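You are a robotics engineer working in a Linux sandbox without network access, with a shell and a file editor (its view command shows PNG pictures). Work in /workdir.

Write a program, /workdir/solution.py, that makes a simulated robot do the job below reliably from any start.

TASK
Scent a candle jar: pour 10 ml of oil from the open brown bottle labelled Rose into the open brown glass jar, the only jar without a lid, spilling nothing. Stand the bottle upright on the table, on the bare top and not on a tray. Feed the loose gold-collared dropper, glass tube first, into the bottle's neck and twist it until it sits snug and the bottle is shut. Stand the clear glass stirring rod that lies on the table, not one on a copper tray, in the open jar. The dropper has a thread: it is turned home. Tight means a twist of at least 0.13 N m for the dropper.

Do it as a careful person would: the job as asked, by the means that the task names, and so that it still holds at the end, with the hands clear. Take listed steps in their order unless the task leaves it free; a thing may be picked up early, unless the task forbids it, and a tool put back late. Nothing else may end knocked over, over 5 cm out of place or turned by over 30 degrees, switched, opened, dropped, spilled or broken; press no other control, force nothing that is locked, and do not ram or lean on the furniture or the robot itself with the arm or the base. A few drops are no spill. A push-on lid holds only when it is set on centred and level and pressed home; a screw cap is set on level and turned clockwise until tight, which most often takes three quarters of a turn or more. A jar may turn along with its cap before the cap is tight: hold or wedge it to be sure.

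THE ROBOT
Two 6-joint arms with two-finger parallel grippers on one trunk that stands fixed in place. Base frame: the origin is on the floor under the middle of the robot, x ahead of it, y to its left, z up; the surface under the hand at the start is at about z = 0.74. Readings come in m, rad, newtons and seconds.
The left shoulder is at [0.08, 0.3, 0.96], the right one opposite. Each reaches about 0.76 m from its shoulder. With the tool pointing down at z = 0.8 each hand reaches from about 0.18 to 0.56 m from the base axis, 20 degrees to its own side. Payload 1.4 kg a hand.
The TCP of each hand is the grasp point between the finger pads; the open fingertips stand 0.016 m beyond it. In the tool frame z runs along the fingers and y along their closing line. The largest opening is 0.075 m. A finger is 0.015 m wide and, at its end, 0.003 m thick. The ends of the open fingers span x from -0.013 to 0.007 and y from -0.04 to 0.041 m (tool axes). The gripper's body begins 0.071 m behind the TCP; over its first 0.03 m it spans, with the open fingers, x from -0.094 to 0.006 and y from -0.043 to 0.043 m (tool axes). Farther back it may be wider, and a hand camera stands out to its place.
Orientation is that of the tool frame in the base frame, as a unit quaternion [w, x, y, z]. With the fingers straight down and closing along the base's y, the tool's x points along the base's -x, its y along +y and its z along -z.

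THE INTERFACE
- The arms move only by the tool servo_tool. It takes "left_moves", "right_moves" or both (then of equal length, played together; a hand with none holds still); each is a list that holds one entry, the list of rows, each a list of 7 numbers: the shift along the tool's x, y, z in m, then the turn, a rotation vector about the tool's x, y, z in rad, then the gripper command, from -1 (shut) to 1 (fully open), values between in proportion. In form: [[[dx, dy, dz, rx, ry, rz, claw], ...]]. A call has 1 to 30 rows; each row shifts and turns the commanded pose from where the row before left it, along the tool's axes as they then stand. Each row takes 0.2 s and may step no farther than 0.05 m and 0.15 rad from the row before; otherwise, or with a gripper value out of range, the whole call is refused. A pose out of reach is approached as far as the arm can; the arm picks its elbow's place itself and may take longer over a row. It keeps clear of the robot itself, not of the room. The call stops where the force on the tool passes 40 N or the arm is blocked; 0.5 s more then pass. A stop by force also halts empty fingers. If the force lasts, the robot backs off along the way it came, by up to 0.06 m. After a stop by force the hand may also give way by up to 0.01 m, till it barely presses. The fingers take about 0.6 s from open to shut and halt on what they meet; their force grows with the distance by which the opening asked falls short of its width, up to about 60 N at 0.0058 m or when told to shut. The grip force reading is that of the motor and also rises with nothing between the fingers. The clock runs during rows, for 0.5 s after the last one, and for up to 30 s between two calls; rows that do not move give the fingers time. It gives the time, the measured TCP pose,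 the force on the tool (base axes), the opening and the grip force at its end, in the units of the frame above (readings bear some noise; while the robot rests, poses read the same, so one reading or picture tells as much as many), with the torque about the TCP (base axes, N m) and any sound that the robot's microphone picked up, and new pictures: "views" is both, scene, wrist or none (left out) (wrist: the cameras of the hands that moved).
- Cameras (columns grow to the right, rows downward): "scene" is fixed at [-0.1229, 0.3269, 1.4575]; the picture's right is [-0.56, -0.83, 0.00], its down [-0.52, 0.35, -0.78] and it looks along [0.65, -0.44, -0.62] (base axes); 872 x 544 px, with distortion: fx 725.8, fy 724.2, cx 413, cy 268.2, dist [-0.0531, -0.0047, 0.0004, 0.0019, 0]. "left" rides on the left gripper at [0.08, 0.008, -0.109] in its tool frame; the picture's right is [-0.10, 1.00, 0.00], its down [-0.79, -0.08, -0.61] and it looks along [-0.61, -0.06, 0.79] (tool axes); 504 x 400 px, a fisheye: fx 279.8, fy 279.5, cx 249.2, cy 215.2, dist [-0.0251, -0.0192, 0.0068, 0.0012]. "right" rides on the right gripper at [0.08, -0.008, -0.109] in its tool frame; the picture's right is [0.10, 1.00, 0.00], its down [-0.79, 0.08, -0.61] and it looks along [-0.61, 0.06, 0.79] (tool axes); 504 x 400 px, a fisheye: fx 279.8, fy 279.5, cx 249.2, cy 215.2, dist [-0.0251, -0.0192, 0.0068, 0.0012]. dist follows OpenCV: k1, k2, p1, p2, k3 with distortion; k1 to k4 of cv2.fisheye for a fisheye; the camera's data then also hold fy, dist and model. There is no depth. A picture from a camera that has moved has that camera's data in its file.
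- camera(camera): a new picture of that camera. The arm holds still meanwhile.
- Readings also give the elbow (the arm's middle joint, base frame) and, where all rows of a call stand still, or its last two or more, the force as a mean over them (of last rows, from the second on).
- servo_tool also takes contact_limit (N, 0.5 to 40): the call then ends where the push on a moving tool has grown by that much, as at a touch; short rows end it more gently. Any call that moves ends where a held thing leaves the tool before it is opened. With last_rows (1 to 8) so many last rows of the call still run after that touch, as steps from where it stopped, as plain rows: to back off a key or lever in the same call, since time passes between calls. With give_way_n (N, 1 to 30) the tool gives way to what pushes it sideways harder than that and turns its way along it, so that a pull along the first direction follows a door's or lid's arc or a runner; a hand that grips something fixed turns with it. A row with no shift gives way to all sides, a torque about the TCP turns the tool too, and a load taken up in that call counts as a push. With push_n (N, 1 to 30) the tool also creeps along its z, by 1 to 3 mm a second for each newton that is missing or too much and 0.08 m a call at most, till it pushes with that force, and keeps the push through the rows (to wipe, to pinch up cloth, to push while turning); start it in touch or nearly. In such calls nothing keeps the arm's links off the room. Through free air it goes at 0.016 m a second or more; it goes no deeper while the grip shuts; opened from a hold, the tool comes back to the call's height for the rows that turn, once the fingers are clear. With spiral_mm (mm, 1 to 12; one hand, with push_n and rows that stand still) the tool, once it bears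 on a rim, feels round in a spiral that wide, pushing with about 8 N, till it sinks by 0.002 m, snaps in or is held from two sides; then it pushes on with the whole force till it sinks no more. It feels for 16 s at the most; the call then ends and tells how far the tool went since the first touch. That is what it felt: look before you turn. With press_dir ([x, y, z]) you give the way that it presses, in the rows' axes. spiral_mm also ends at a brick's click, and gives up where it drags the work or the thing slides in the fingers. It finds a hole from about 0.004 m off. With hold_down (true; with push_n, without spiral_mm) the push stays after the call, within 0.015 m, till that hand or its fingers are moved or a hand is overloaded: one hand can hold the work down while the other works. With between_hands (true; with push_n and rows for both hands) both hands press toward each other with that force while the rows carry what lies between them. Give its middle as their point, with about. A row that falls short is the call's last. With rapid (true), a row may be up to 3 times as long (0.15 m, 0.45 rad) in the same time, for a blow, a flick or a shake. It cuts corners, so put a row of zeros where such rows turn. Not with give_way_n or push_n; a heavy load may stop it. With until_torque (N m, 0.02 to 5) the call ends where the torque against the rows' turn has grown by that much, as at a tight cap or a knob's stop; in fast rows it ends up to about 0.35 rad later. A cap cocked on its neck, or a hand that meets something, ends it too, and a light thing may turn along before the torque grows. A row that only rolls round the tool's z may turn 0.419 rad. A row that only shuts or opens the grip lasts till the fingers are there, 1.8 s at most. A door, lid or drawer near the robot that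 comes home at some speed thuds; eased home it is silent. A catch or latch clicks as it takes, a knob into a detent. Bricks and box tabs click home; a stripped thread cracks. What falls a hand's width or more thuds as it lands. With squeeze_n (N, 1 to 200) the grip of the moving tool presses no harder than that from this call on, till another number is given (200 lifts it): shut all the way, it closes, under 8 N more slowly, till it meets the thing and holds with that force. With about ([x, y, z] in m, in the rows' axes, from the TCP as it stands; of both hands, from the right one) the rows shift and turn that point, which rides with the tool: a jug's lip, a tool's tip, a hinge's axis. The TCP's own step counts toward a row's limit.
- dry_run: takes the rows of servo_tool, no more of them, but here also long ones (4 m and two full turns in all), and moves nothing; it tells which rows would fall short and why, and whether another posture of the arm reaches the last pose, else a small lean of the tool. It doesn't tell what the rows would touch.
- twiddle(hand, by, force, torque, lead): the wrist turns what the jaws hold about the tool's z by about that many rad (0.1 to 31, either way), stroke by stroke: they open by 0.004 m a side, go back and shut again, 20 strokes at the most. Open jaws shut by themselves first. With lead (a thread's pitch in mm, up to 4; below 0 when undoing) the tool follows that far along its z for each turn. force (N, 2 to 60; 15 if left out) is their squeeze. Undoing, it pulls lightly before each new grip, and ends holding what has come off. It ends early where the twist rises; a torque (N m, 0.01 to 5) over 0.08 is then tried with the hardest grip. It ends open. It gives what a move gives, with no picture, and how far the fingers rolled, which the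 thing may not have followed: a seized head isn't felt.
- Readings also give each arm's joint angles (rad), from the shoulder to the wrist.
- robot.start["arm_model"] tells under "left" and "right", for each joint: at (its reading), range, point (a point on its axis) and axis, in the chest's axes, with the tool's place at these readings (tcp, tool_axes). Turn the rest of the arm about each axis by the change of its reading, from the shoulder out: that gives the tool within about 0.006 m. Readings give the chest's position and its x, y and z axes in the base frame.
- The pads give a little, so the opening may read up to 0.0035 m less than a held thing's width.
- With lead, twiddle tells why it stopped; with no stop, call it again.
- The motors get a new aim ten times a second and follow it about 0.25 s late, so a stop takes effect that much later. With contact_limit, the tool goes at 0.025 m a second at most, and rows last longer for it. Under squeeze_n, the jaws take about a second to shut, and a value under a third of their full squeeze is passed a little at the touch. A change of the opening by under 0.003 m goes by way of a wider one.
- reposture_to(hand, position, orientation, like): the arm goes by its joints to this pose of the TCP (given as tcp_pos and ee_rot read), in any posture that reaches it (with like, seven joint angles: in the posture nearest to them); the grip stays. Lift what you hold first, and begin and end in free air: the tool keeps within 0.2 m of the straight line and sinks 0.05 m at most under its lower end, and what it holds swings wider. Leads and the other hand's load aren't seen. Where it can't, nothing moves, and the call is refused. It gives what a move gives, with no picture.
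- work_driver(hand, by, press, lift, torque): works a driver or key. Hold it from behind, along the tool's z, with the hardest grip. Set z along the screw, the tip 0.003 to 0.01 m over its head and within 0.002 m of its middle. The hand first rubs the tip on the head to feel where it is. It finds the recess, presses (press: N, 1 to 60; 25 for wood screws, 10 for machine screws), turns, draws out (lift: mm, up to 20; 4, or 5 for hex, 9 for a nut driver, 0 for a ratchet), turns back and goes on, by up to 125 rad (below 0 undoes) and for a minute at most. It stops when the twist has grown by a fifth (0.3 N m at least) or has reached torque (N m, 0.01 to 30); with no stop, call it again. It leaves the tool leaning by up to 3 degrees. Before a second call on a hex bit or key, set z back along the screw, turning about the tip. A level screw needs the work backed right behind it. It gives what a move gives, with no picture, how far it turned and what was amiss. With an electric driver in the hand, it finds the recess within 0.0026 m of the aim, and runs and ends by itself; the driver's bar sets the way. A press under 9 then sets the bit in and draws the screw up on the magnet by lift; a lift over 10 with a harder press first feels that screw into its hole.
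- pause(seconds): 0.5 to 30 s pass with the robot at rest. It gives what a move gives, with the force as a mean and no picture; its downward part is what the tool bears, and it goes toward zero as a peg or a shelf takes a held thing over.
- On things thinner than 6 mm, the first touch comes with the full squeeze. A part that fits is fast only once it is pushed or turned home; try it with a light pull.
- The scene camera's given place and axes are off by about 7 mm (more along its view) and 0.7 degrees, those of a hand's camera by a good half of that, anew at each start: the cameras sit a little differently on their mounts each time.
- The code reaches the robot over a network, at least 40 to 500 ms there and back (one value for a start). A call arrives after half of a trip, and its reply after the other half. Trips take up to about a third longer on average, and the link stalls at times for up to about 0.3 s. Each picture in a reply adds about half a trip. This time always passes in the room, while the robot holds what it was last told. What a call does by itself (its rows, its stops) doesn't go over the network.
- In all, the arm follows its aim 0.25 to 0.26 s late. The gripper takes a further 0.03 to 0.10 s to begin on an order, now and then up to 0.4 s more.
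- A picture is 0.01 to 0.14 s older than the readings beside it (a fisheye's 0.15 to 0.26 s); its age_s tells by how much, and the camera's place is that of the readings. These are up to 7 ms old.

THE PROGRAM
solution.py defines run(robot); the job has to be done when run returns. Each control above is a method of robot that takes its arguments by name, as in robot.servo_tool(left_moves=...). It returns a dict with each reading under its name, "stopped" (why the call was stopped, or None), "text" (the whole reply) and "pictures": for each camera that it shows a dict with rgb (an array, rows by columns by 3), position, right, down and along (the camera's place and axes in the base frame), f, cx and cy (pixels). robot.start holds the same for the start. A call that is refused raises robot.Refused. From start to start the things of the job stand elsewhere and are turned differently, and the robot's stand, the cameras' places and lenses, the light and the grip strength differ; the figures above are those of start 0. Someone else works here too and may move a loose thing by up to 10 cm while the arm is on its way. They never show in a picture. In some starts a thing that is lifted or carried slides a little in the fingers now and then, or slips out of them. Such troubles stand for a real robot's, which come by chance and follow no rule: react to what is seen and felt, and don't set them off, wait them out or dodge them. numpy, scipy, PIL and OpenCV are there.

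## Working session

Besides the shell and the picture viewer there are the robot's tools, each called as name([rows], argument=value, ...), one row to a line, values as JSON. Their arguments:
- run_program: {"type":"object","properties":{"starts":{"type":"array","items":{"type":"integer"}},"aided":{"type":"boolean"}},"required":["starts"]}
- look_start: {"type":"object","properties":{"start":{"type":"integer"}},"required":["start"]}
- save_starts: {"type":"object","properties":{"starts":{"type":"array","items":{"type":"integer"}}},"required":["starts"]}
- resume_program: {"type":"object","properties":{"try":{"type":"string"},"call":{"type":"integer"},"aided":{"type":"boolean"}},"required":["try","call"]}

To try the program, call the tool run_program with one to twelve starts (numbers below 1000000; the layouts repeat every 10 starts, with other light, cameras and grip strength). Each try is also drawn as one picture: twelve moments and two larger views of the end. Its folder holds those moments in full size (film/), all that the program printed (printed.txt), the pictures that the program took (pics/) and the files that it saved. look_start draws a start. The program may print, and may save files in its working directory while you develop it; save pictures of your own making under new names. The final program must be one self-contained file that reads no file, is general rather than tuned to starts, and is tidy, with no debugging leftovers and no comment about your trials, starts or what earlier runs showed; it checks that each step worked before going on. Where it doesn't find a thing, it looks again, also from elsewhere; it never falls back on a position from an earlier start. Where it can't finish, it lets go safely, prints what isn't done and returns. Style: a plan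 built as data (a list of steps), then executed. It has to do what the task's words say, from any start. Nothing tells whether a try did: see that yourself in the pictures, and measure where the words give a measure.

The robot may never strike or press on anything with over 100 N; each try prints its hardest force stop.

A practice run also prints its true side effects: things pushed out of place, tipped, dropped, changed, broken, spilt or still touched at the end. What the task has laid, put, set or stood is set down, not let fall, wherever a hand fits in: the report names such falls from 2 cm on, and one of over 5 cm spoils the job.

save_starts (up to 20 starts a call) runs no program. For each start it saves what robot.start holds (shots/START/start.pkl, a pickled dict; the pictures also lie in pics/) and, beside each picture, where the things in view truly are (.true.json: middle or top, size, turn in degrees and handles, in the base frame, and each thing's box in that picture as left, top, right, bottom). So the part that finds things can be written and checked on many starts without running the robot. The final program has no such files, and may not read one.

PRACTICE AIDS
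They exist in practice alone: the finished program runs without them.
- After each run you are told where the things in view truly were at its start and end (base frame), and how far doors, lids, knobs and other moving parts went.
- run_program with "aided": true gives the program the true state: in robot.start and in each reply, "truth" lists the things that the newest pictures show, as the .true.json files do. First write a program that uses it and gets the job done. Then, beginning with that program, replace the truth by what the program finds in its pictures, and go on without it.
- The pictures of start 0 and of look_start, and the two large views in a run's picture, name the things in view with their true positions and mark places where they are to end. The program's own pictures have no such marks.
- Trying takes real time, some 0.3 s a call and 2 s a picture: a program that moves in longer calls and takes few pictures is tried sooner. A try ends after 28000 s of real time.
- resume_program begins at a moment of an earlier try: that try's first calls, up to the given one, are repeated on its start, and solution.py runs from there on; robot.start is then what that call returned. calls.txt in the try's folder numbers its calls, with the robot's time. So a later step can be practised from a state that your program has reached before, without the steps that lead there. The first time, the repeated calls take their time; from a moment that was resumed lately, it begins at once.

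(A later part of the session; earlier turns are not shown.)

View /workdir/runs/002_start0/film.png

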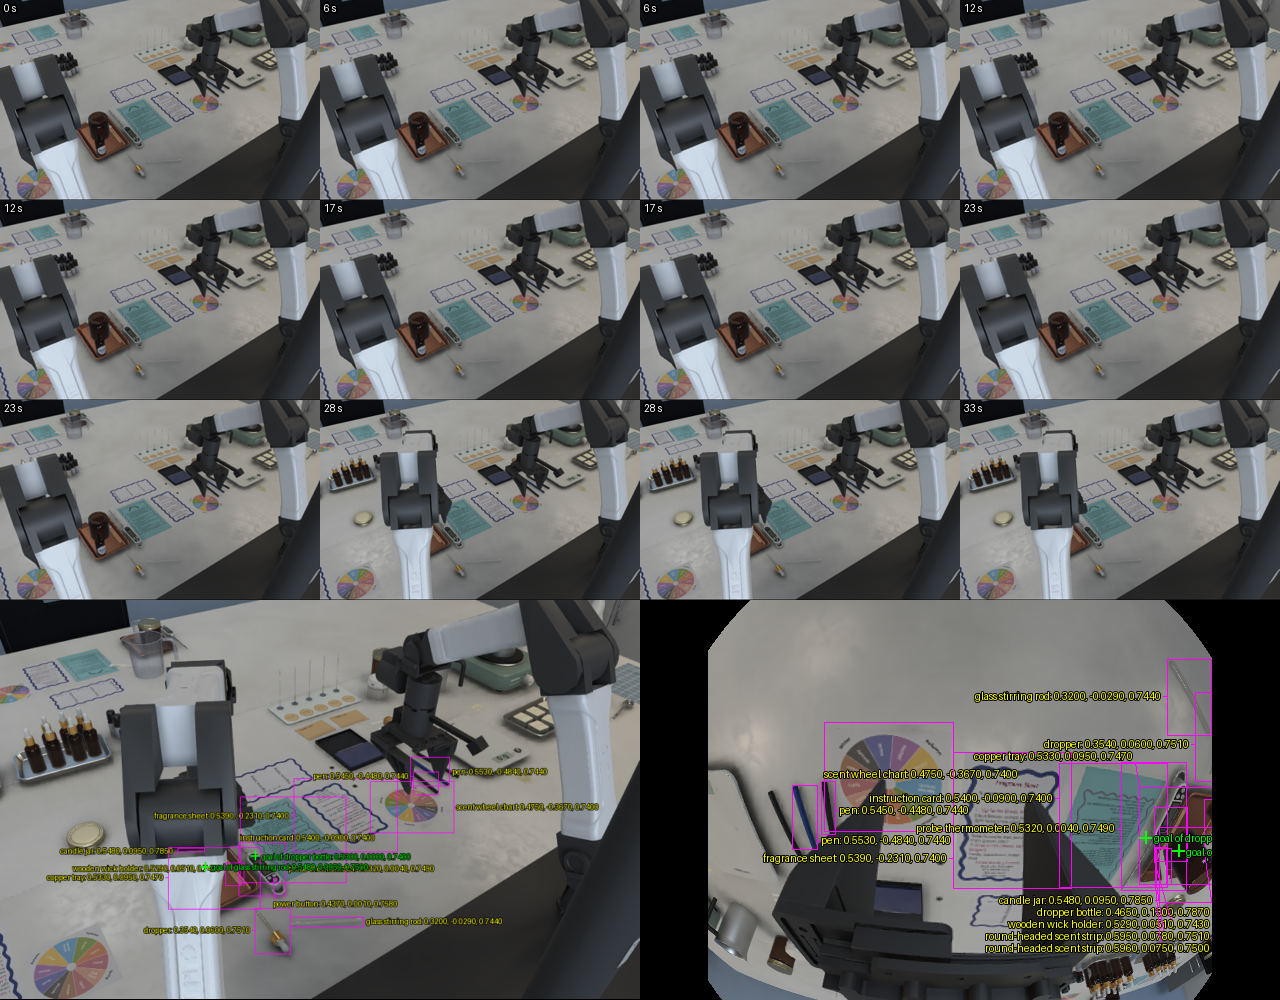

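```bash
mkdir -p /workdir/dev; cd /workdir/dev; cat > base.py <<'EOF'
import numpy as np
import cv2
from scipy.optimize import least_squares
from scipy.spatial.transform import Rotation

UP = np.array([0.0, 0.0, 1.0])


def unit(v):
    v = np.asarray(v, float)
    return v / np.linalg.norm(v, axis=-1, keepdims=True)


def turn(vec):
    return cv2.Rodrigues(np.asarray(vec, float))[0]


def turn_vec(rot):
    return Rotation.from_matrix(rot).as_rotvec()


def frame(rot=None, pos=None):
    out = np.eye(4)
    if rot is not None:
        out[:3, :3] = rot
    if pos is not None:
        out[:3, 3] = pos
    return out


def inverse(pose):
    return frame(pose[:3, :3].T, -pose[:3, :3].T @ pose[:3, 3])


def apply(pose, points):
    return np.asarray(points, float) @ pose[:3, :3].T + pose[:3, 3]


def shifted(pose, by):
    return frame(pose[:3, :3], pose[:3, 3] + by)


def heading(yaw):
    return np.array([np.cos(yaw), np.sin(yaw), 0.0])


def tool_rot(yaw, dip):
    """Tool axes for fingers that point along `yaw`, `dip` below the horizon, and close level."""
    z = heading(yaw) * np.cos(dip) - UP * np.sin(dip)
    y = heading(yaw + np.pi / 2)
    return np.column_stack([np.cross(y, z), y, z])


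class View:
    """A picture with its lens and its pose."""

    def __init__(self, picture):
        self.rgb = np.asarray(picture["rgb"], np.uint8)
        self.focal = np.array([picture["f"], picture.get("fy", picture["f"])])
        self.centre = np.array([picture["cx"], picture["cy"]])
        self.fisheye = picture.get("model") == "fisheye"
        self.dist = np.asarray(picture.get("dist", np.zeros(5)), float)
        u, _, vt = np.linalg.svd(np.column_stack([picture[k] for k in ("right", "down", "along")]))
        self.pose = frame(u @ vt, picture["position"])

    def distort(self, xy):
        k1, k2, p1, p2, k3 = self.dist
        x, y = xy[..., 0], xy[..., 1]
        r2 = np.minimum(x * x + y * y, 2.0)
        gain = 1 + r2 * (k1 + r2 * (k2 + r2 * k3))
        return np.stack([x * gain + 2 * p1 * x * y + p2 * (r2 + 2 * x * x),
                         y * gain + 2 * p2 * x * y + p1 * (r2 + 2 * y * y)], -1)

    def bend(self, angle):
        k1, k2, k3, k4 = self.dist
        a2 = angle * angle
        return angle * (1 + a2 * (k1 + a2 * (k2 + a2 * (k3 + a2 * k4))))

    def pixels(self, local):
        if self.fisheye:
            radius = np.hypot(local[..., 0], local[..., 1]) + 1e-12
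            flat = local[..., :2] * (self.bend(np.arctan2(radius, local[..., 2])) / radius)[..., None]
        else:
            flat = self.distort(local[..., :2] / np.maximum(local[..., 2:], 1e-3))
        return flat * self.focal + self.centre

    def project(self, points, pose=None):
        return self.pixels(apply(inverse(self.pose if pose is None else pose), points))

    def local_rays(self, pixels):
        flat = (np.asarray(pixels, float) - self.centre) / self.focal
        if self.fisheye:
            radius = np.linalg.norm(flat, axis=-1, keepdims=True) + 1e-12
            angle = radius.copy()
            for _ in range(10):
                angle += radius - self.bend(angle)
            return np.concatenate([flat / radius * np.sin(angle), np.cos(angle)], -1)
        xy = flat.copy()
        for _ in range(8):
            xy += flat - self.distort(xy)
        return unit(np.concatenate([xy, np.ones_like(xy[..., :1])], -1))

    def rays(self, pixels):
        return self.local_rays(pixels) @ self.pose[:3, :3].T

    def on_level(self, pixels, z):
        rays = self.rays(pixels)
        return self.pose[:3, 3] + rays * ((z - self.pose[2, 3]) / np.minimum(rays[..., 2:], -1e-3))


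class Chain:
    """Forward and inverse kinematics of one arm."""

    def __init__(self, model, chest):
        self.live = [i for i, axis in enumerate(model["axis"]) if np.any(axis)]
        self.axes = unit(np.array(model["axis"])[self.live]) @ chest[:3, :3].T
        self.points = apply(chest, np.array(model["point"])[self.live])
        self.rest = np.array(model["at"])[self.live]
        self.low, self.high = np.array(model["range"])[self.live].T
        u, _, vt = np.linalg.svd(np.array(model["tool_axes"]).T)
        self.tool = chest @ frame(u @ vt, model["tcp"])

    def forward(self, joints):
        """The tool's pose, and each joint's point and axis."""
        rot, pos, points, axes = np.eye(3), np.zeros(3), [], []
        for axis, point, angle in zip(self.axes, self.points, joints - self.rest):
            points.append(rot @ point + pos)
            axes.append(rot @ axis)
            rot = rot @ turn(axis * angle)
            pos = points[-1] - rot @ point
        return frame(rot, pos) @ self.tool, np.array(points), np.array(axes)

    def solve(self, goal, seed):
        """Joint angles that reach the pose, or None."""
        joints = np.array(seed, float)
        for _ in range(40):
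            pose, points, axes = self.forward(joints)
            miss = np.r_[goal[:3, 3] - pose[:3, 3], 0.2 * cv2.Rodrigues(goal[:3, :3] @ pose[:3, :3].T)[0].ravel()]
            if np.linalg.norm(miss) < 1e-4:
                return joints
            jac = np.vstack([np.cross(axes, pose[:3, 3] - points).T, 0.2 * axes.T])
            step = np.linalg.solve(jac.T @ jac + 1e-5 * np.eye(len(joints)), jac.T @ miss)
            joints = np.clip(joints + step * min(1.0, 0.4 / np.abs(step).max()), self.low, self.high)
        return None

    def margin(self, joints):
        return -1.0 if joints is None else float(np.minimum(joints - self.low, self.high - joints).min())
EOF
cat > a1.py <<'EOF'
from base import *
import pickle,json
np.set_printoptions(precision=2,suppress=True,linewidth=160)
def corners(t):
    if 'corners' in t: return np.array(t['corners'])
    if 'size' not in t or 'centre' not in t or t['tilt']!=0: return None
    c=np.array([[i,j,k] for i in(-.5,.5) for j in (-.5,.5) for k in (-.5,.5)])*t['size']
    return c@turn([0,0,np.radians(t['yaw'])]).T+t['centre']
for s in range(20):
    d=pickle.load(open(f'../shots/{s}/start.pkl','rb'))
    out=[]
    for c in ['scene','left','right']:
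        v=View(d['pictures'][c])
        T=[(corners(t),t['box']) for t in json.load(open(f'../shots/{s}/pics/000_{c}.true.json'))['things'] if 'box' in t and corners(t) is not None]
        def f(x):
            P=frame(turn(x[:3])@v.pose[:3,:3],v.pose[:3,3]+x[3:])
            r=[]
            for C,b in T:
                p=v.project(C,P); r+=list(np.r_[p.min(0),p.max(0)]-b)
            return np.array(r)
        r=least_squares(f,np.zeros(6),loss='cauchy')
        out.append(f"{c} {np.degrees(r.x[:3])} {r.x[3:]*1000} {np.median(abs(r.fun)):.1f}")
    print(s,' | '.join(out))
EOF
python3 a1.py
```

```text
0 scene [-0.62  0.12  0.08] [-9.51  1.28  2.62] 2.5 | left [ 0.5  -2.13 -2.15] [ -8.72   7.4  -11.39] 6.2 | right [ 0.59 -0.09 -0.84] [ 1.89  0.54 -5.2 ] 1.2
1 scene [-0.72 -0.57  0.25] [ 0.87 -0.76 10.94] 1.1 | left [-0.29 -0.67 -0.27] [-9.84 -5.07  6.08] 4.1 | right [-0.44 -0.93 -5.64] [-7.87  7.62 14.54] 2.0
2 scene [0.22 0.81 0.49] [13.32 12.38 -5.71] 3.1 | left [ 2.35 -2.98 -1.41] [-15.42  -7.96  -2.82] 2.5 | right [-1.82 -4.24  1.11] [-8.97  4.76 -0.75] 1.6
3 scene [ 2.2   0.17 -0.01] [-15.21 -25.45  49.56] 2.5 | left [ 0.44  1.82 -2.28] [12.36 -0.31  4.36] 1.4 | right [ 1.96 -5.09 -3.66] [-13.89  -1.81  -3.62] 0.9
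4 scene [0.28 1.69 0.04] [30.85  4.93 -5.51] 1.1 | left [-0.66  5.94  2.28] [17.27 -6.92  9.07] 2.4 | right [1.29 5.73 0.35] [14.26 -0.94 12.05] 1.5
5 scene [ 0.28 -0.31 -0.26] [ 7.12 -1.36 10.81] 0.8 | left [-0.34  0.89 -3.88] [16.49  9.49 -6.92] 2.2 | right [1.1  4.47 0.78] [ 5.66 -3.41 17.81] 1.2
6 scene [ 0.33 -0.32  0.78] [2.01 6.12 9.08] 1.6 | left [ 2.12  1.74 -2.93] [29.97  0.99 -2.09] 4.0 | right [ 1.79 -2.43  2.02] [  0.05 -14.29  -3.3 ] 1.7
7 scene [-0.74  1.51  1.53] [17.62 22.02  6.27] 2.0 | left [-0.99 -2.22 -0.42] [-9.    3.43 -9.01] 3.9 | right [ 1.63 -0.76  2.12] [-0.84 -8.37  3.75] 1.5
8 scene [ 2.51 -0.3   0.95] [ -7.48 -25.24  46.93] 1.4 | left [-3.97  0.69 -0.38] [12.47  9.23  0.87] 2.2 | right [ 0.39  0.22 -0.22] [ 4.7   3.46 -0.14] 1.7
9 scene [0.25 0.95 0.3 ] [ 9.07  5.24 -2.48] 0.9 | left [ 1.4   0.46 -2.23] [8.44 2.51 6.2 ] 4.5 | right [ 2.91 -0.07 -0.91] [-2.4  -0.21  3.45] 1.2
10 scene [-0.61 -0.3   0.6 ] [ 9.8  -1.39  1.1 ] 0.7 | left [ 0.71 -1.15 -2.08] [-11.43   4.96  -5.84] 4.3 | right [ 0.31  0.46 -1.06] [ 7.04  0.87 -4.03] 1.7
11 scene [-0.67  0.94 -0.15] [30.68 12.86  4.79] 2.1 | left [ 0.75  1.21 -0.42] [-6.41 -0.53 20.38] 3.6 | right [ 1.82 -0.48 -4.38] [-3.35 -2.74  2.05] 1.8
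12 scene [ 4.09 -0.78 -0.83] [ 10.26 -53.78  82.54] 2.5 | left [ 1.4  -0.37 -0.7 ] [-1.15 -8.9   7.08] 4.7 | right [-1.35 -4.08  0.63] [-3.92  3.89 -9.38] 1.9
13 scene [-2.2   0.04  0.68] [16.15 32.86 22.76] 2.5 | left [ 0.15 -0.17 -1.64] [ 1.79 -0.91 -0.29] 1.0 | right [ 1.76 -5.25 -3.81] [-12.7   -1.2    1.93] 0.9
14 scene [-0.27  0.08 -0.54] [11.77 -6.37  5.52] 1.4 | left [-0.57  6.02  2.72] [12.31 -5.2  12.72] 2.4 | right [1.69 5.69 0.05] [14.92 -4.64 12.58] 1.7
15 scene [ 0.24 -0.49  1.13] [-4.4   8.01 -2.68] 0.8 | left [-0.24 -1.44 -1.91] [-6.45 11.08 -2.65] 2.5 | right [0.67 5.21 1.32] [11.48 -2.65 12.31] 1.6
16 scene [ 0.76  0.67 -0.79] [11.19 -5.43 -1.5 ] 1.6 | left [ 3.29  1.64 -0.86] [ 5.97 -4.86 15.1 ] 3.8 | right [ 0.61 -1.21  1.25] [ 4.2  -1.06 -0.23] 1.9
17 scene [-0.17  0.9   0.34] [10.72 -1.4   0.5 ] 0.9 | left [ 1.01  0.85 -1.14] [ 9.54 -2.98 19.79] 3.0 | right [ 1.46 -1.02  2.44] [ 2.14 -7.39  4.63] 1.2
18 scene [ 0.7  -0.2  -0.34] [ 11.56 -10.79  13.21] 3.4 | left [-3.6   1.07 -0.39] [ 9.67  5.76 -3.  ] 2.7 | right [ 0.56  0.09 -0.07] [ 9.78 -0.12  6.53] 1.9
19 scene [0.08 0.19 0.37] [4.73 1.59 2.55] 1.7 | left [ 0.38  2.14 -2.01] [10.91 -3.82  6.53] 4.3 | right [ 1.77 -1.23 -1.55] [ 3.07 -1.03 -4.9 ] 1.9
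```

```bash
cd /workdir/dev; cat > motion0.py <<'EOF'
import pickle
FULL_OPEN = 0.075
class Arm0:
    def __init__(self, rig, side):
        self.rig, self.side = rig, side
        s = rig.last
        self.chain = Chain(s["arm_model"][side], frame(np.array(s["chest axes"]).T, s["chest position"]))
        self.aim = self.read_pose()
        self.claw = 1.0
    def read(self, name):
        return np.array(self.rig.last[f"{self.side}_{name}"])
    def read_pose(self):
        return frame(Rotation.from_quat(np.roll(self.read("ee_rot"), -1)).as_matrix(), self.read("tcp_pos"))
    def joints(self):
        return self.read("joint angles")[self.chain.live]
    def rows(self, path):
        out = []
        for pose in path:
            step = inverse(self.aim) @ pose
            out.append([*map(float, step[:3, 3]), *map(float, turn_vec(step[:3, :3])), float(self.claw)])
            self.aim = pose
        return out
    def joint_path(self, goal, n=None):
        q0 = self.chain.solve(self.aim, self.joints())
        if q0 is None: q0 = self.joints()
        if n is None:
            n = 2
            while True:
                p = [self.aim] + [self.chain.forward(q)[0] for q in np.linspace(q0, goal, n + 1)[1:]]
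                st = [inverse(a) @ b for a, b in zip(p, p[1:])]
                if all(np.linalg.norm(s[:3, 3]) < 0.04 and np.linalg.norm(turn_vec(s[:3, :3])) < 0.13 for s in st): break
                n += 1
        return [self.chain.forward(q)[0] for q in np.linspace(q0, goal, n + 1)[1:]]
class Rig0:
    def __init__(self, robot):
        self.robot, self.last = robot, dict(robot.start)
        self.log = [robot.start]
        self.arms = {s: Arm0(self, s) for s in ("left", "right")}
    def play(self, paths, views=None, **kw):
        n = max(len(p) for p in paths.values())
        rows = {s: self.arms[s].rows(p + p[-1:] * (n - len(p))) for s, p in paths.items()}
        for i in range(0, n, 30):
            a = {f"{s}_moves": [r[i:i + 30]] for s, r in rows.items()}
            if views and i + 30 >= n: a["views"] = views
            r = self.robot.servo_tool(**a, **kw)
            self.last.update(r); self.log.append(r)
            if r["stopped"]:
                print("stopped", r["stopped"])
                for s in paths: self.arms[s].aim = self.arms[s].read_pose()
                break
        return r
EOF
cat > e1.py <<'EOF'
def run(robot):
    rig = Rig0(robot)
    rng = np.random.default_rng(0)
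    for k in range(30):
        goals = {}
        for s, sg in (("left", 1), ("right", -1)):
            a = rig.arms[s]
            while True:
                R = turn(rng.normal(size=3) * 0.3) @ tool_rot(rng.uniform(-2, 2) if k % 2 else rng.uniform(-1, 1), rng.uniform(0.6, 1.9))
                P = frame(R, [rng.uniform(0.3, 0.6), sg * rng.uniform(0.14, 0.36), rng.uniform(0.87, 0.98) if sg > 0 else rng.uniform(0.8, 0.98)])
                q = a.chain.solve(P, a.chain.rest)
                if a.chain.margin(q) < 0.1: continue
                cam = apply(P, [0.08, 0, -0.109]); d = R @ [-0.3, 0, 0.95]
                hit = cam + d * (0.74 - cam[2]) / d[2]
                if d[2] > -0.5 or not (0.45 < hit[0] < 0.7 and abs(hit[1]) < 0.45): continue
                pts = np.array([apply(p, [[0, 0, 0], [0.08, 0, -0.109], [-0.09, 0.05, -0.07], [-0.09, -0.05, -0.07], [-0.04, 0, -0.2]]) for p in a.joint_path(q, 10)]).reshape(-1, 3)
                if pts[:, 2].min() < (0.865 if sg > 0 else 0.795) or (pts[:, 1] * sg).min() < 0.07: continue
                goals[s] = q; break
        n = max(len(rig.arms[s].joint_path(q)) for s, q in goals.items())
        paths = {s: rig.arms[s].joint_path(q, n) for s, q in goals.items()}
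        rig.play({s: p + p[-1:] * 2 for s, p in paths.items()}, views="wrist" if k % 10 else "both")
    pickle.dump(rig.log, open("log.pkl", "wb"))
EOF
cat base.py motion0.py e1.py > ../solution.py
```

```text
(no output)
```

run_program(starts=[4,3,8], aided=true)

```text
start 4: the program ran to its end; ended at 112 s after 30 calls; force stops 0; side effects: none; picture: runs/003_start4/film.png
truly, at the start (base frame, m): dropper bottle middle [0.465, 0.13, 0.787], turned -90.0 degrees; candle jar middle [0.548, 0.095, 0.785], turned -50.0 degrees; white table top [0.53, 0.0, 0.74], turned -90.0 degrees; glass stirring rod middle [0.374, -0.172, 0.744], turned -115.0 degrees; scent wheel chart middle [0.468, 0.358, 0.74], its own corners [[0.531, 0.421, 0.74], [0.405, 0.421, 0.74], [0.405, 0.295, 0.74], [0.531, 0.295, 0.74]], 100% lying open; scent wheel chart middle [0.475, -0.367, 0.74], its own corners [[0.413, -0.303, 0.74], [0.411, -0.429, 0.741], [0.537, -0.431, 0.74], [0.539, -0.305, 0.74]], 100% lying open; fragrance sheet middle [0.539, -0.231, 0.74], its own corners [[0.645, -0.287, 0.74], [0.644, -0.173, 0.74], [0.432, -0.175, 0.74], [0.433, -0.289, 0.74]], 100% lying open; pen middle [0.545, -0.448, 0.744], turned -4.0 degrees; fragrance sheet middle [0.51, 0.489, 0.74], its own corners [[0.617, 0.434, 0.74], [0.615, 0.548, 0.74], [0.403, 0.545, 0.74], [0.405, 0.431, 0.741]], 100% lying open; pen middle [0.553, -0.484, 0.744], turned 1.0 degrees; dropper middle [0.354, 0.06, 0.751], turned -90.0 degrees; copper tray middle [0.533, 0.095, 0.747], turned -89.0 degrees; instruction card middle [0.54, -0.09, 0.74], turned -91.0 degrees; pen middle [0.561, -0.52, 0.744], turned 6.0 degrees; wooden wick holder middle [0.529, 0.051, 0.743],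 turned 1.0 degrees; hold button middle [0.447, -0.004, 0.758], slid to -0.0 (shut 0.0, open 0.001)
truly, at the end (base frame, m): dropper bottle middle [0.465, 0.13, 0.787], turned -90.0 degrees; candle jar middle [0.548, 0.095, 0.785], turned -50.0 degrees; white table top [0.53, 0.0, 0.74], turned -90.0 degrees; glass stirring rod middle [0.374, -0.172, 0.744], turned -115.0 degrees; fragrance sheet middle [0.539, -0.231, 0.74], its own corners [[0.645, -0.287, 0.74], [0.644, -0.173, 0.74], [0.432, -0.175, 0.74], [0.433, -0.289, 0.74]], 100% lying open; scent wheel chart middle [0.475, -0.367, 0.74], its own corners [[0.413, -0.303, 0.74], [0.411, -0.429, 0.741], [0.537, -0.431, 0.74], [0.539, -0.305, 0.74]], 100% lying open; scent wheel chart middle [0.468, 0.358, 0.74], its own corners [[0.531, 0.421, 0.74], [0.405, 0.421, 0.74], [0.405, 0.295, 0.74], [0.531, 0.295, 0.74]], 100% lying open; instruction card middle [0.54, -0.09, 0.74], turned -91.0 degrees; ink pad middle [0.679, -0.387, 0.745], turned -90.0 degrees; pen middle [0.545, -0.448, 0.744], turned -4.0 degrees; testing sheet middle [0.72, -0.146, 0.74], its own corners [[0.654, -0.249, 0.741], [0.777, -0.254, 0.74], [0.785, -0.043, 0.74], [0.662, -0.039, 0.74]], 100% lying open; dropper middle [0.354, 0.06, 0.751], turned -90.0 degrees; pen middle [0.553, -0.484, 0.744], turned 1.0 degrees; copper tray middle [0.533, 0.095, 0.747], turned -89.0 degrees; ink pad's lid middle [0.752, -0.387, 0.743], turned to 180.0 degrees (shut 0.0, open 180.0); rubber stamp middle [0.69, -0.48, 0.779], turned -90.0 degrees
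truly, parts that move: hold button slides from 0 (shut) to 1 (open) mm: -0 at the start, -0 to -0 on the way, -0 at the end; ink pad's lid turns from 0 (shut) to 180 (open) degrees: 180 at the start, 180 to 180 on the way, 180 at the end; power button slides from 0 (shut) to 1 (open) mm: -0 at the start, -0 to -0 on the way, -0 at the end; unit button slides from 0 (shut) to 1 (open) mm: -0 at the start, -0 to -0 on the way, -0 at the end

start 3: the program ran to its end; ended at 112 s after 30 calls; force stops 0; side effects: none; picture: runs/003_start3/film.png
truly, at the start (base frame, m): dropper bottle middle [0.518, 0.032, 0.787], turned -64.0 degrees; candle jar middle [0.598, 0.045, 0.785], turned -50.0 degrees; white table top [0.58, -0.05, 0.74], turned -90.0 degrees; glass stirring rod middle [0.402, -0.117, 0.744], turned 79.0 degrees; scent wheel chart middle [0.518, 0.308, 0.74], its own corners [[0.581, 0.371, 0.74], [0.455, 0.371, 0.74], [0.455, 0.245, 0.74], [0.581, 0.245, 0.74]], 100% lying open; scent wheel chart middle [0.525, -0.417, 0.74], its own corners [[0.463, -0.353, 0.74], [0.461, -0.479, 0.741], [0.587, -0.481, 0.74], [0.589, -0.355, 0.74]], 100% lying open; fragrance sheet middle [0.589, -0.281, 0.74], its own corners [[0.695, -0.337, 0.74], [0.694, -0.223, 0.74], [0.482, -0.225, 0.74], [0.483, -0.339, 0.74]], 100% lying open; fragrance sheet middle [0.56, 0.439, 0.74], its own corners [[0.667, 0.384, 0.74], [0.665, 0.498, 0.74], [0.453, 0.495, 0.74], [0.455, 0.381, 0.741]], 100% lying open; instruction card middle [0.59, -0.14, 0.74], turned -91.0 degrees; hold button middle [0.497, -0.054, 0.758], slid to -0.0 (shut 0.0, open 0.001); power button middle [0.487, -0.049, 0.758], slid to -0.0 (shut 0.0, open 0.001); unit button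 middle [0.497, -0.044, 0.758], slid to -0.0 (shut 0.0, open 0.001); pen middle [0.595, -0.498, 0.744], turned -4.0 degrees; probe thermometer middle [0.582, -0.046, 0.749], turned 2.0 degrees; dropper middle [0.404, 0.01, 0.751], turned -90.0 degrees; pen middle [0.603, -0.534, 0.744], turned 1.0 degrees
truly, at the end (base frame, m): dropper bottle middle [0.518, 0.032, 0.787], turned -64.0 degrees; candle jar middle [0.598, 0.045, 0.785], turned -50.0 degrees; white table top [0.58, -0.05, 0.74], turned -90.0 degrees; glass stirring rod middle [0.402, -0.117, 0.744], turned 79.0 degrees; fragrance sheet middle [0.589, -0.281, 0.74], its own corners [[0.695, -0.337, 0.74], [0.694, -0.223, 0.74], [0.482, -0.225, 0.74], [0.483, -0.339, 0.74]], 100% lying open; instruction card middle [0.59, -0.14, 0.74], turned -91.0 degrees; scent wheel chart middle [0.525, -0.417, 0.74], its own corners [[0.463, -0.353, 0.74], [0.461, -0.479, 0.741], [0.587, -0.481, 0.74], [0.589, -0.355, 0.74]], 100% lying open; scent wheel chart middle [0.518, 0.308, 0.74], its own corners [[0.581, 0.371, 0.74], [0.455, 0.371, 0.74], [0.455, 0.245, 0.74], [0.581, 0.245, 0.74]], 100% lying open; hold button middle [0.497, -0.054, 0.758], slid to -0.0 (shut 0.0, open 0.001); probe thermometer middle [0.582, -0.046, 0.749], turned 2.0 degrees; power button middle [0.487, -0.049, 0.758], slid to -0.0 (shut 0.0, open 0.001); pen middle [0.595, -0.498, 0.744], turned -4.0 degrees; unit button middle [0.497, -0.044, 0.758], slid to -0.0 (shut 0.0, open 0.001); testing sheet middle [0.77, -0.196, 0.74], its own corners [[0.704, -0.299, 0.741], [0.827, -0.304, 0.74], [0.835, -0.093, 0.74], [0.712, -0.089, 0.74]], 100% lying open; ink pad middle [0.729, -0.437, 0.745], turned -90.0 degrees; dropper middle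 [0.404, 0.01, 0.751], turned -90.0 degrees
truly, parts that move: hold button slides from 0 (shut) to 1 (open) mm: -0 at the start, -0 to -0 on the way, -0 at the end; power button slides from 0 (shut) to 1 (open) mm: -0 at the start, -0 to -0 on the way, -0 at the end; unit button slides from 0 (shut) to 1 (open) mm: -0 at the start, -0 to -0 on the way, -0 at the end; ink pad's lid turns from 0 (shut) to 180 (open) degrees: 180 at the start, 180 to 180 on the way, 180 at the end

start 8: the program ran to its end; ended at 126 s after 30 calls; force stops 0; side effects: none; picture: runs/003_start8/film.png
truly, at the start (base frame, m): dropper bottle middle [0.47, 0.07, 0.787], turned -20.0 degrees; candle jar middle [0.548, 0.045, 0.785], turned -50.0 degrees; white table top [0.53, -0.05, 0.74], turned -90.0 degrees; glass stirring rod middle [0.321, -0.087, 0.744], turned -99.0 degrees; scent wheel chart middle [0.468, 0.308, 0.74], its own corners [[0.531, 0.371, 0.74], [0.405, 0.371, 0.74], [0.405, 0.245, 0.74], [0.531, 0.245, 0.74]], 100% lying open; scent wheel chart middle [0.475, -0.417, 0.74], its own corners [[0.413, -0.353, 0.74], [0.411, -0.479, 0.741], [0.537, -0.481, 0.74], [0.539, -0.355, 0.74]], 100% lying open; fragrance sheet middle [0.539, -0.281, 0.74], its own corners [[0.645, -0.337, 0.74], [0.644, -0.223, 0.74], [0.432, -0.225, 0.74], [0.433, -0.339, 0.74]], 100% lying open; fragrance sheet middle [0.51, 0.439, 0.74], its own corners [[0.617, 0.384, 0.74], [0.615, 0.498, 0.74], [0.403, 0.495, 0.74], [0.405, 0.381, 0.741]], 100% lying open; instruction card middle [0.54, -0.14, 0.74], turned -91.0 degrees; pen middle [0.545, -0.498, 0.744], turned -4.0 degrees; power button middle [0.437, -0.049, 0.758], slid to -0.0 (shut 0.0, open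 0.001); unit button middle [0.447, -0.044, 0.758], slid to -0.0 (shut 0.0, open 0.001); probe thermometer middle [0.532, -0.046, 0.749], turned 2.0 degrees; pen middle [0.553, -0.534, 0.744], turned 1.0 degrees; copper tray middle [0.533, 0.045, 0.747], turned -89.0 degrees; dropper middle [0.354, 0.01, 0.751], turned -90.0 degrees
truly, at the end (base frame, m): dropper bottle middle [0.47, 0.07, 0.787], turned -20.0 degrees; candle jar middle [0.548, 0.045, 0.785], turned -50.0 degrees; white table top [0.53, -0.05, 0.74], turned -90.0 degrees; glass stirring rod middle [0.321, -0.087, 0.744], turned -99.0 degrees; fragrance sheet middle [0.539, -0.281, 0.74], its own corners [[0.645, -0.337, 0.74], [0.644, -0.223, 0.74], [0.432, -0.225, 0.74], [0.433, -0.339, 0.74]], 100% lying open; instruction card middle [0.54, -0.14, 0.74], turned -91.0 degrees; scent wheel chart middle [0.468, 0.308, 0.74], its own corners [[0.531, 0.371, 0.74], [0.405, 0.371, 0.74], [0.405, 0.245, 0.74], [0.531, 0.245, 0.74]], 100% lying open; scent wheel chart middle [0.475, -0.417, 0.74], its own corners [[0.413, -0.353, 0.74], [0.411, -0.479, 0.741], [0.537, -0.481, 0.74], [0.539, -0.355, 0.74]], 100% lying open; testing sheet middle [0.72, -0.196, 0.74], its own corners [[0.654, -0.299, 0.741], [0.777, -0.304, 0.74], [0.785, -0.093, 0.74], [0.662, -0.089, 0.74]], 100% lying open; ink pad middle [0.679, -0.437, 0.745], turned -90.0 degrees; probe thermometer middle [0.532, -0.046, 0.749], turned 2.0 degrees; power button middle [0.437, -0.049, 0.758], slid to -0.0 (shut 0.0, open 0.001); unit button middle [0.447, -0.044, 0.758], slid to -0.0 (shut 0.0, open 0.001); fragrance sheet middle [0.51, 0.439, 0.74], its own corners [[0.617, 0.384, 0.74], [0.615, 0.498, 0.74], [0.403, 0.495, 0.74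], [0.405, 0.381, 0.741]], 100% lying open; ink pad's lid middle [0.752, -0.437, 0.743], turned to 180.0 degrees (shut 0.0, open 180.0); dropper middle [0.354, 0.01, 0.751], turned -90.0 degrees
truly, parts that move: power button slides from 0 (shut) to 1 (open) mm: -0 at the start, -0 to -0 on the way, -0 at the end; unit button slides from 0 (shut) to 1 (open) mm: -0 at the start, -0 to -0 on the way, -0 at the end; ink pad's lid turns from 0 (shut) to 180 (open) degrees: 180 at the start, 180 to 180 on the way, 180 at the end; hold button slides from 0 (shut) to 1 (open) mm: -0 at the start, -0 to -0 on the way, -0 at the end
```

```bash
cd /workdir; ls runs runs/003*; df -h . | tail -1
```

```text
runs:
002_start0
003_start3
003_start4
003_start8

runs/003_start3:
calls.txt
film
film.png
log.pkl
pics
printed.txt
solution.py

runs/003_start4:
calls.txt
film
film.png
log.pkl
pics
printed.txt
solution.py

runs/003_start8:
calls.txt
film
film.png
log.pkl
pics
printed.txt
solution.py
/dev/vda        252G  1.6G   80G   2% /
```

```bash
cd /workdir/dev; cat > a2.py <<'EOF'
from base import *
import pickle
L=pickle.load(open('../runs/003_start3/log.pkl','rb'))
o=[]
for s in ['left','right']:
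    ims=np.array([r['pictures'][s]['rgb'] for r in L if s in r['pictures']])
    o.append(np.hstack([np.median(ims,0).astype(np.uint8),ims[7],ims[12]]))
cv2.imwrite('/tmp/m0.png',np.vstack(o)[...,::-1])
EOF
python3 a2.py
```

```text
(no output)
```

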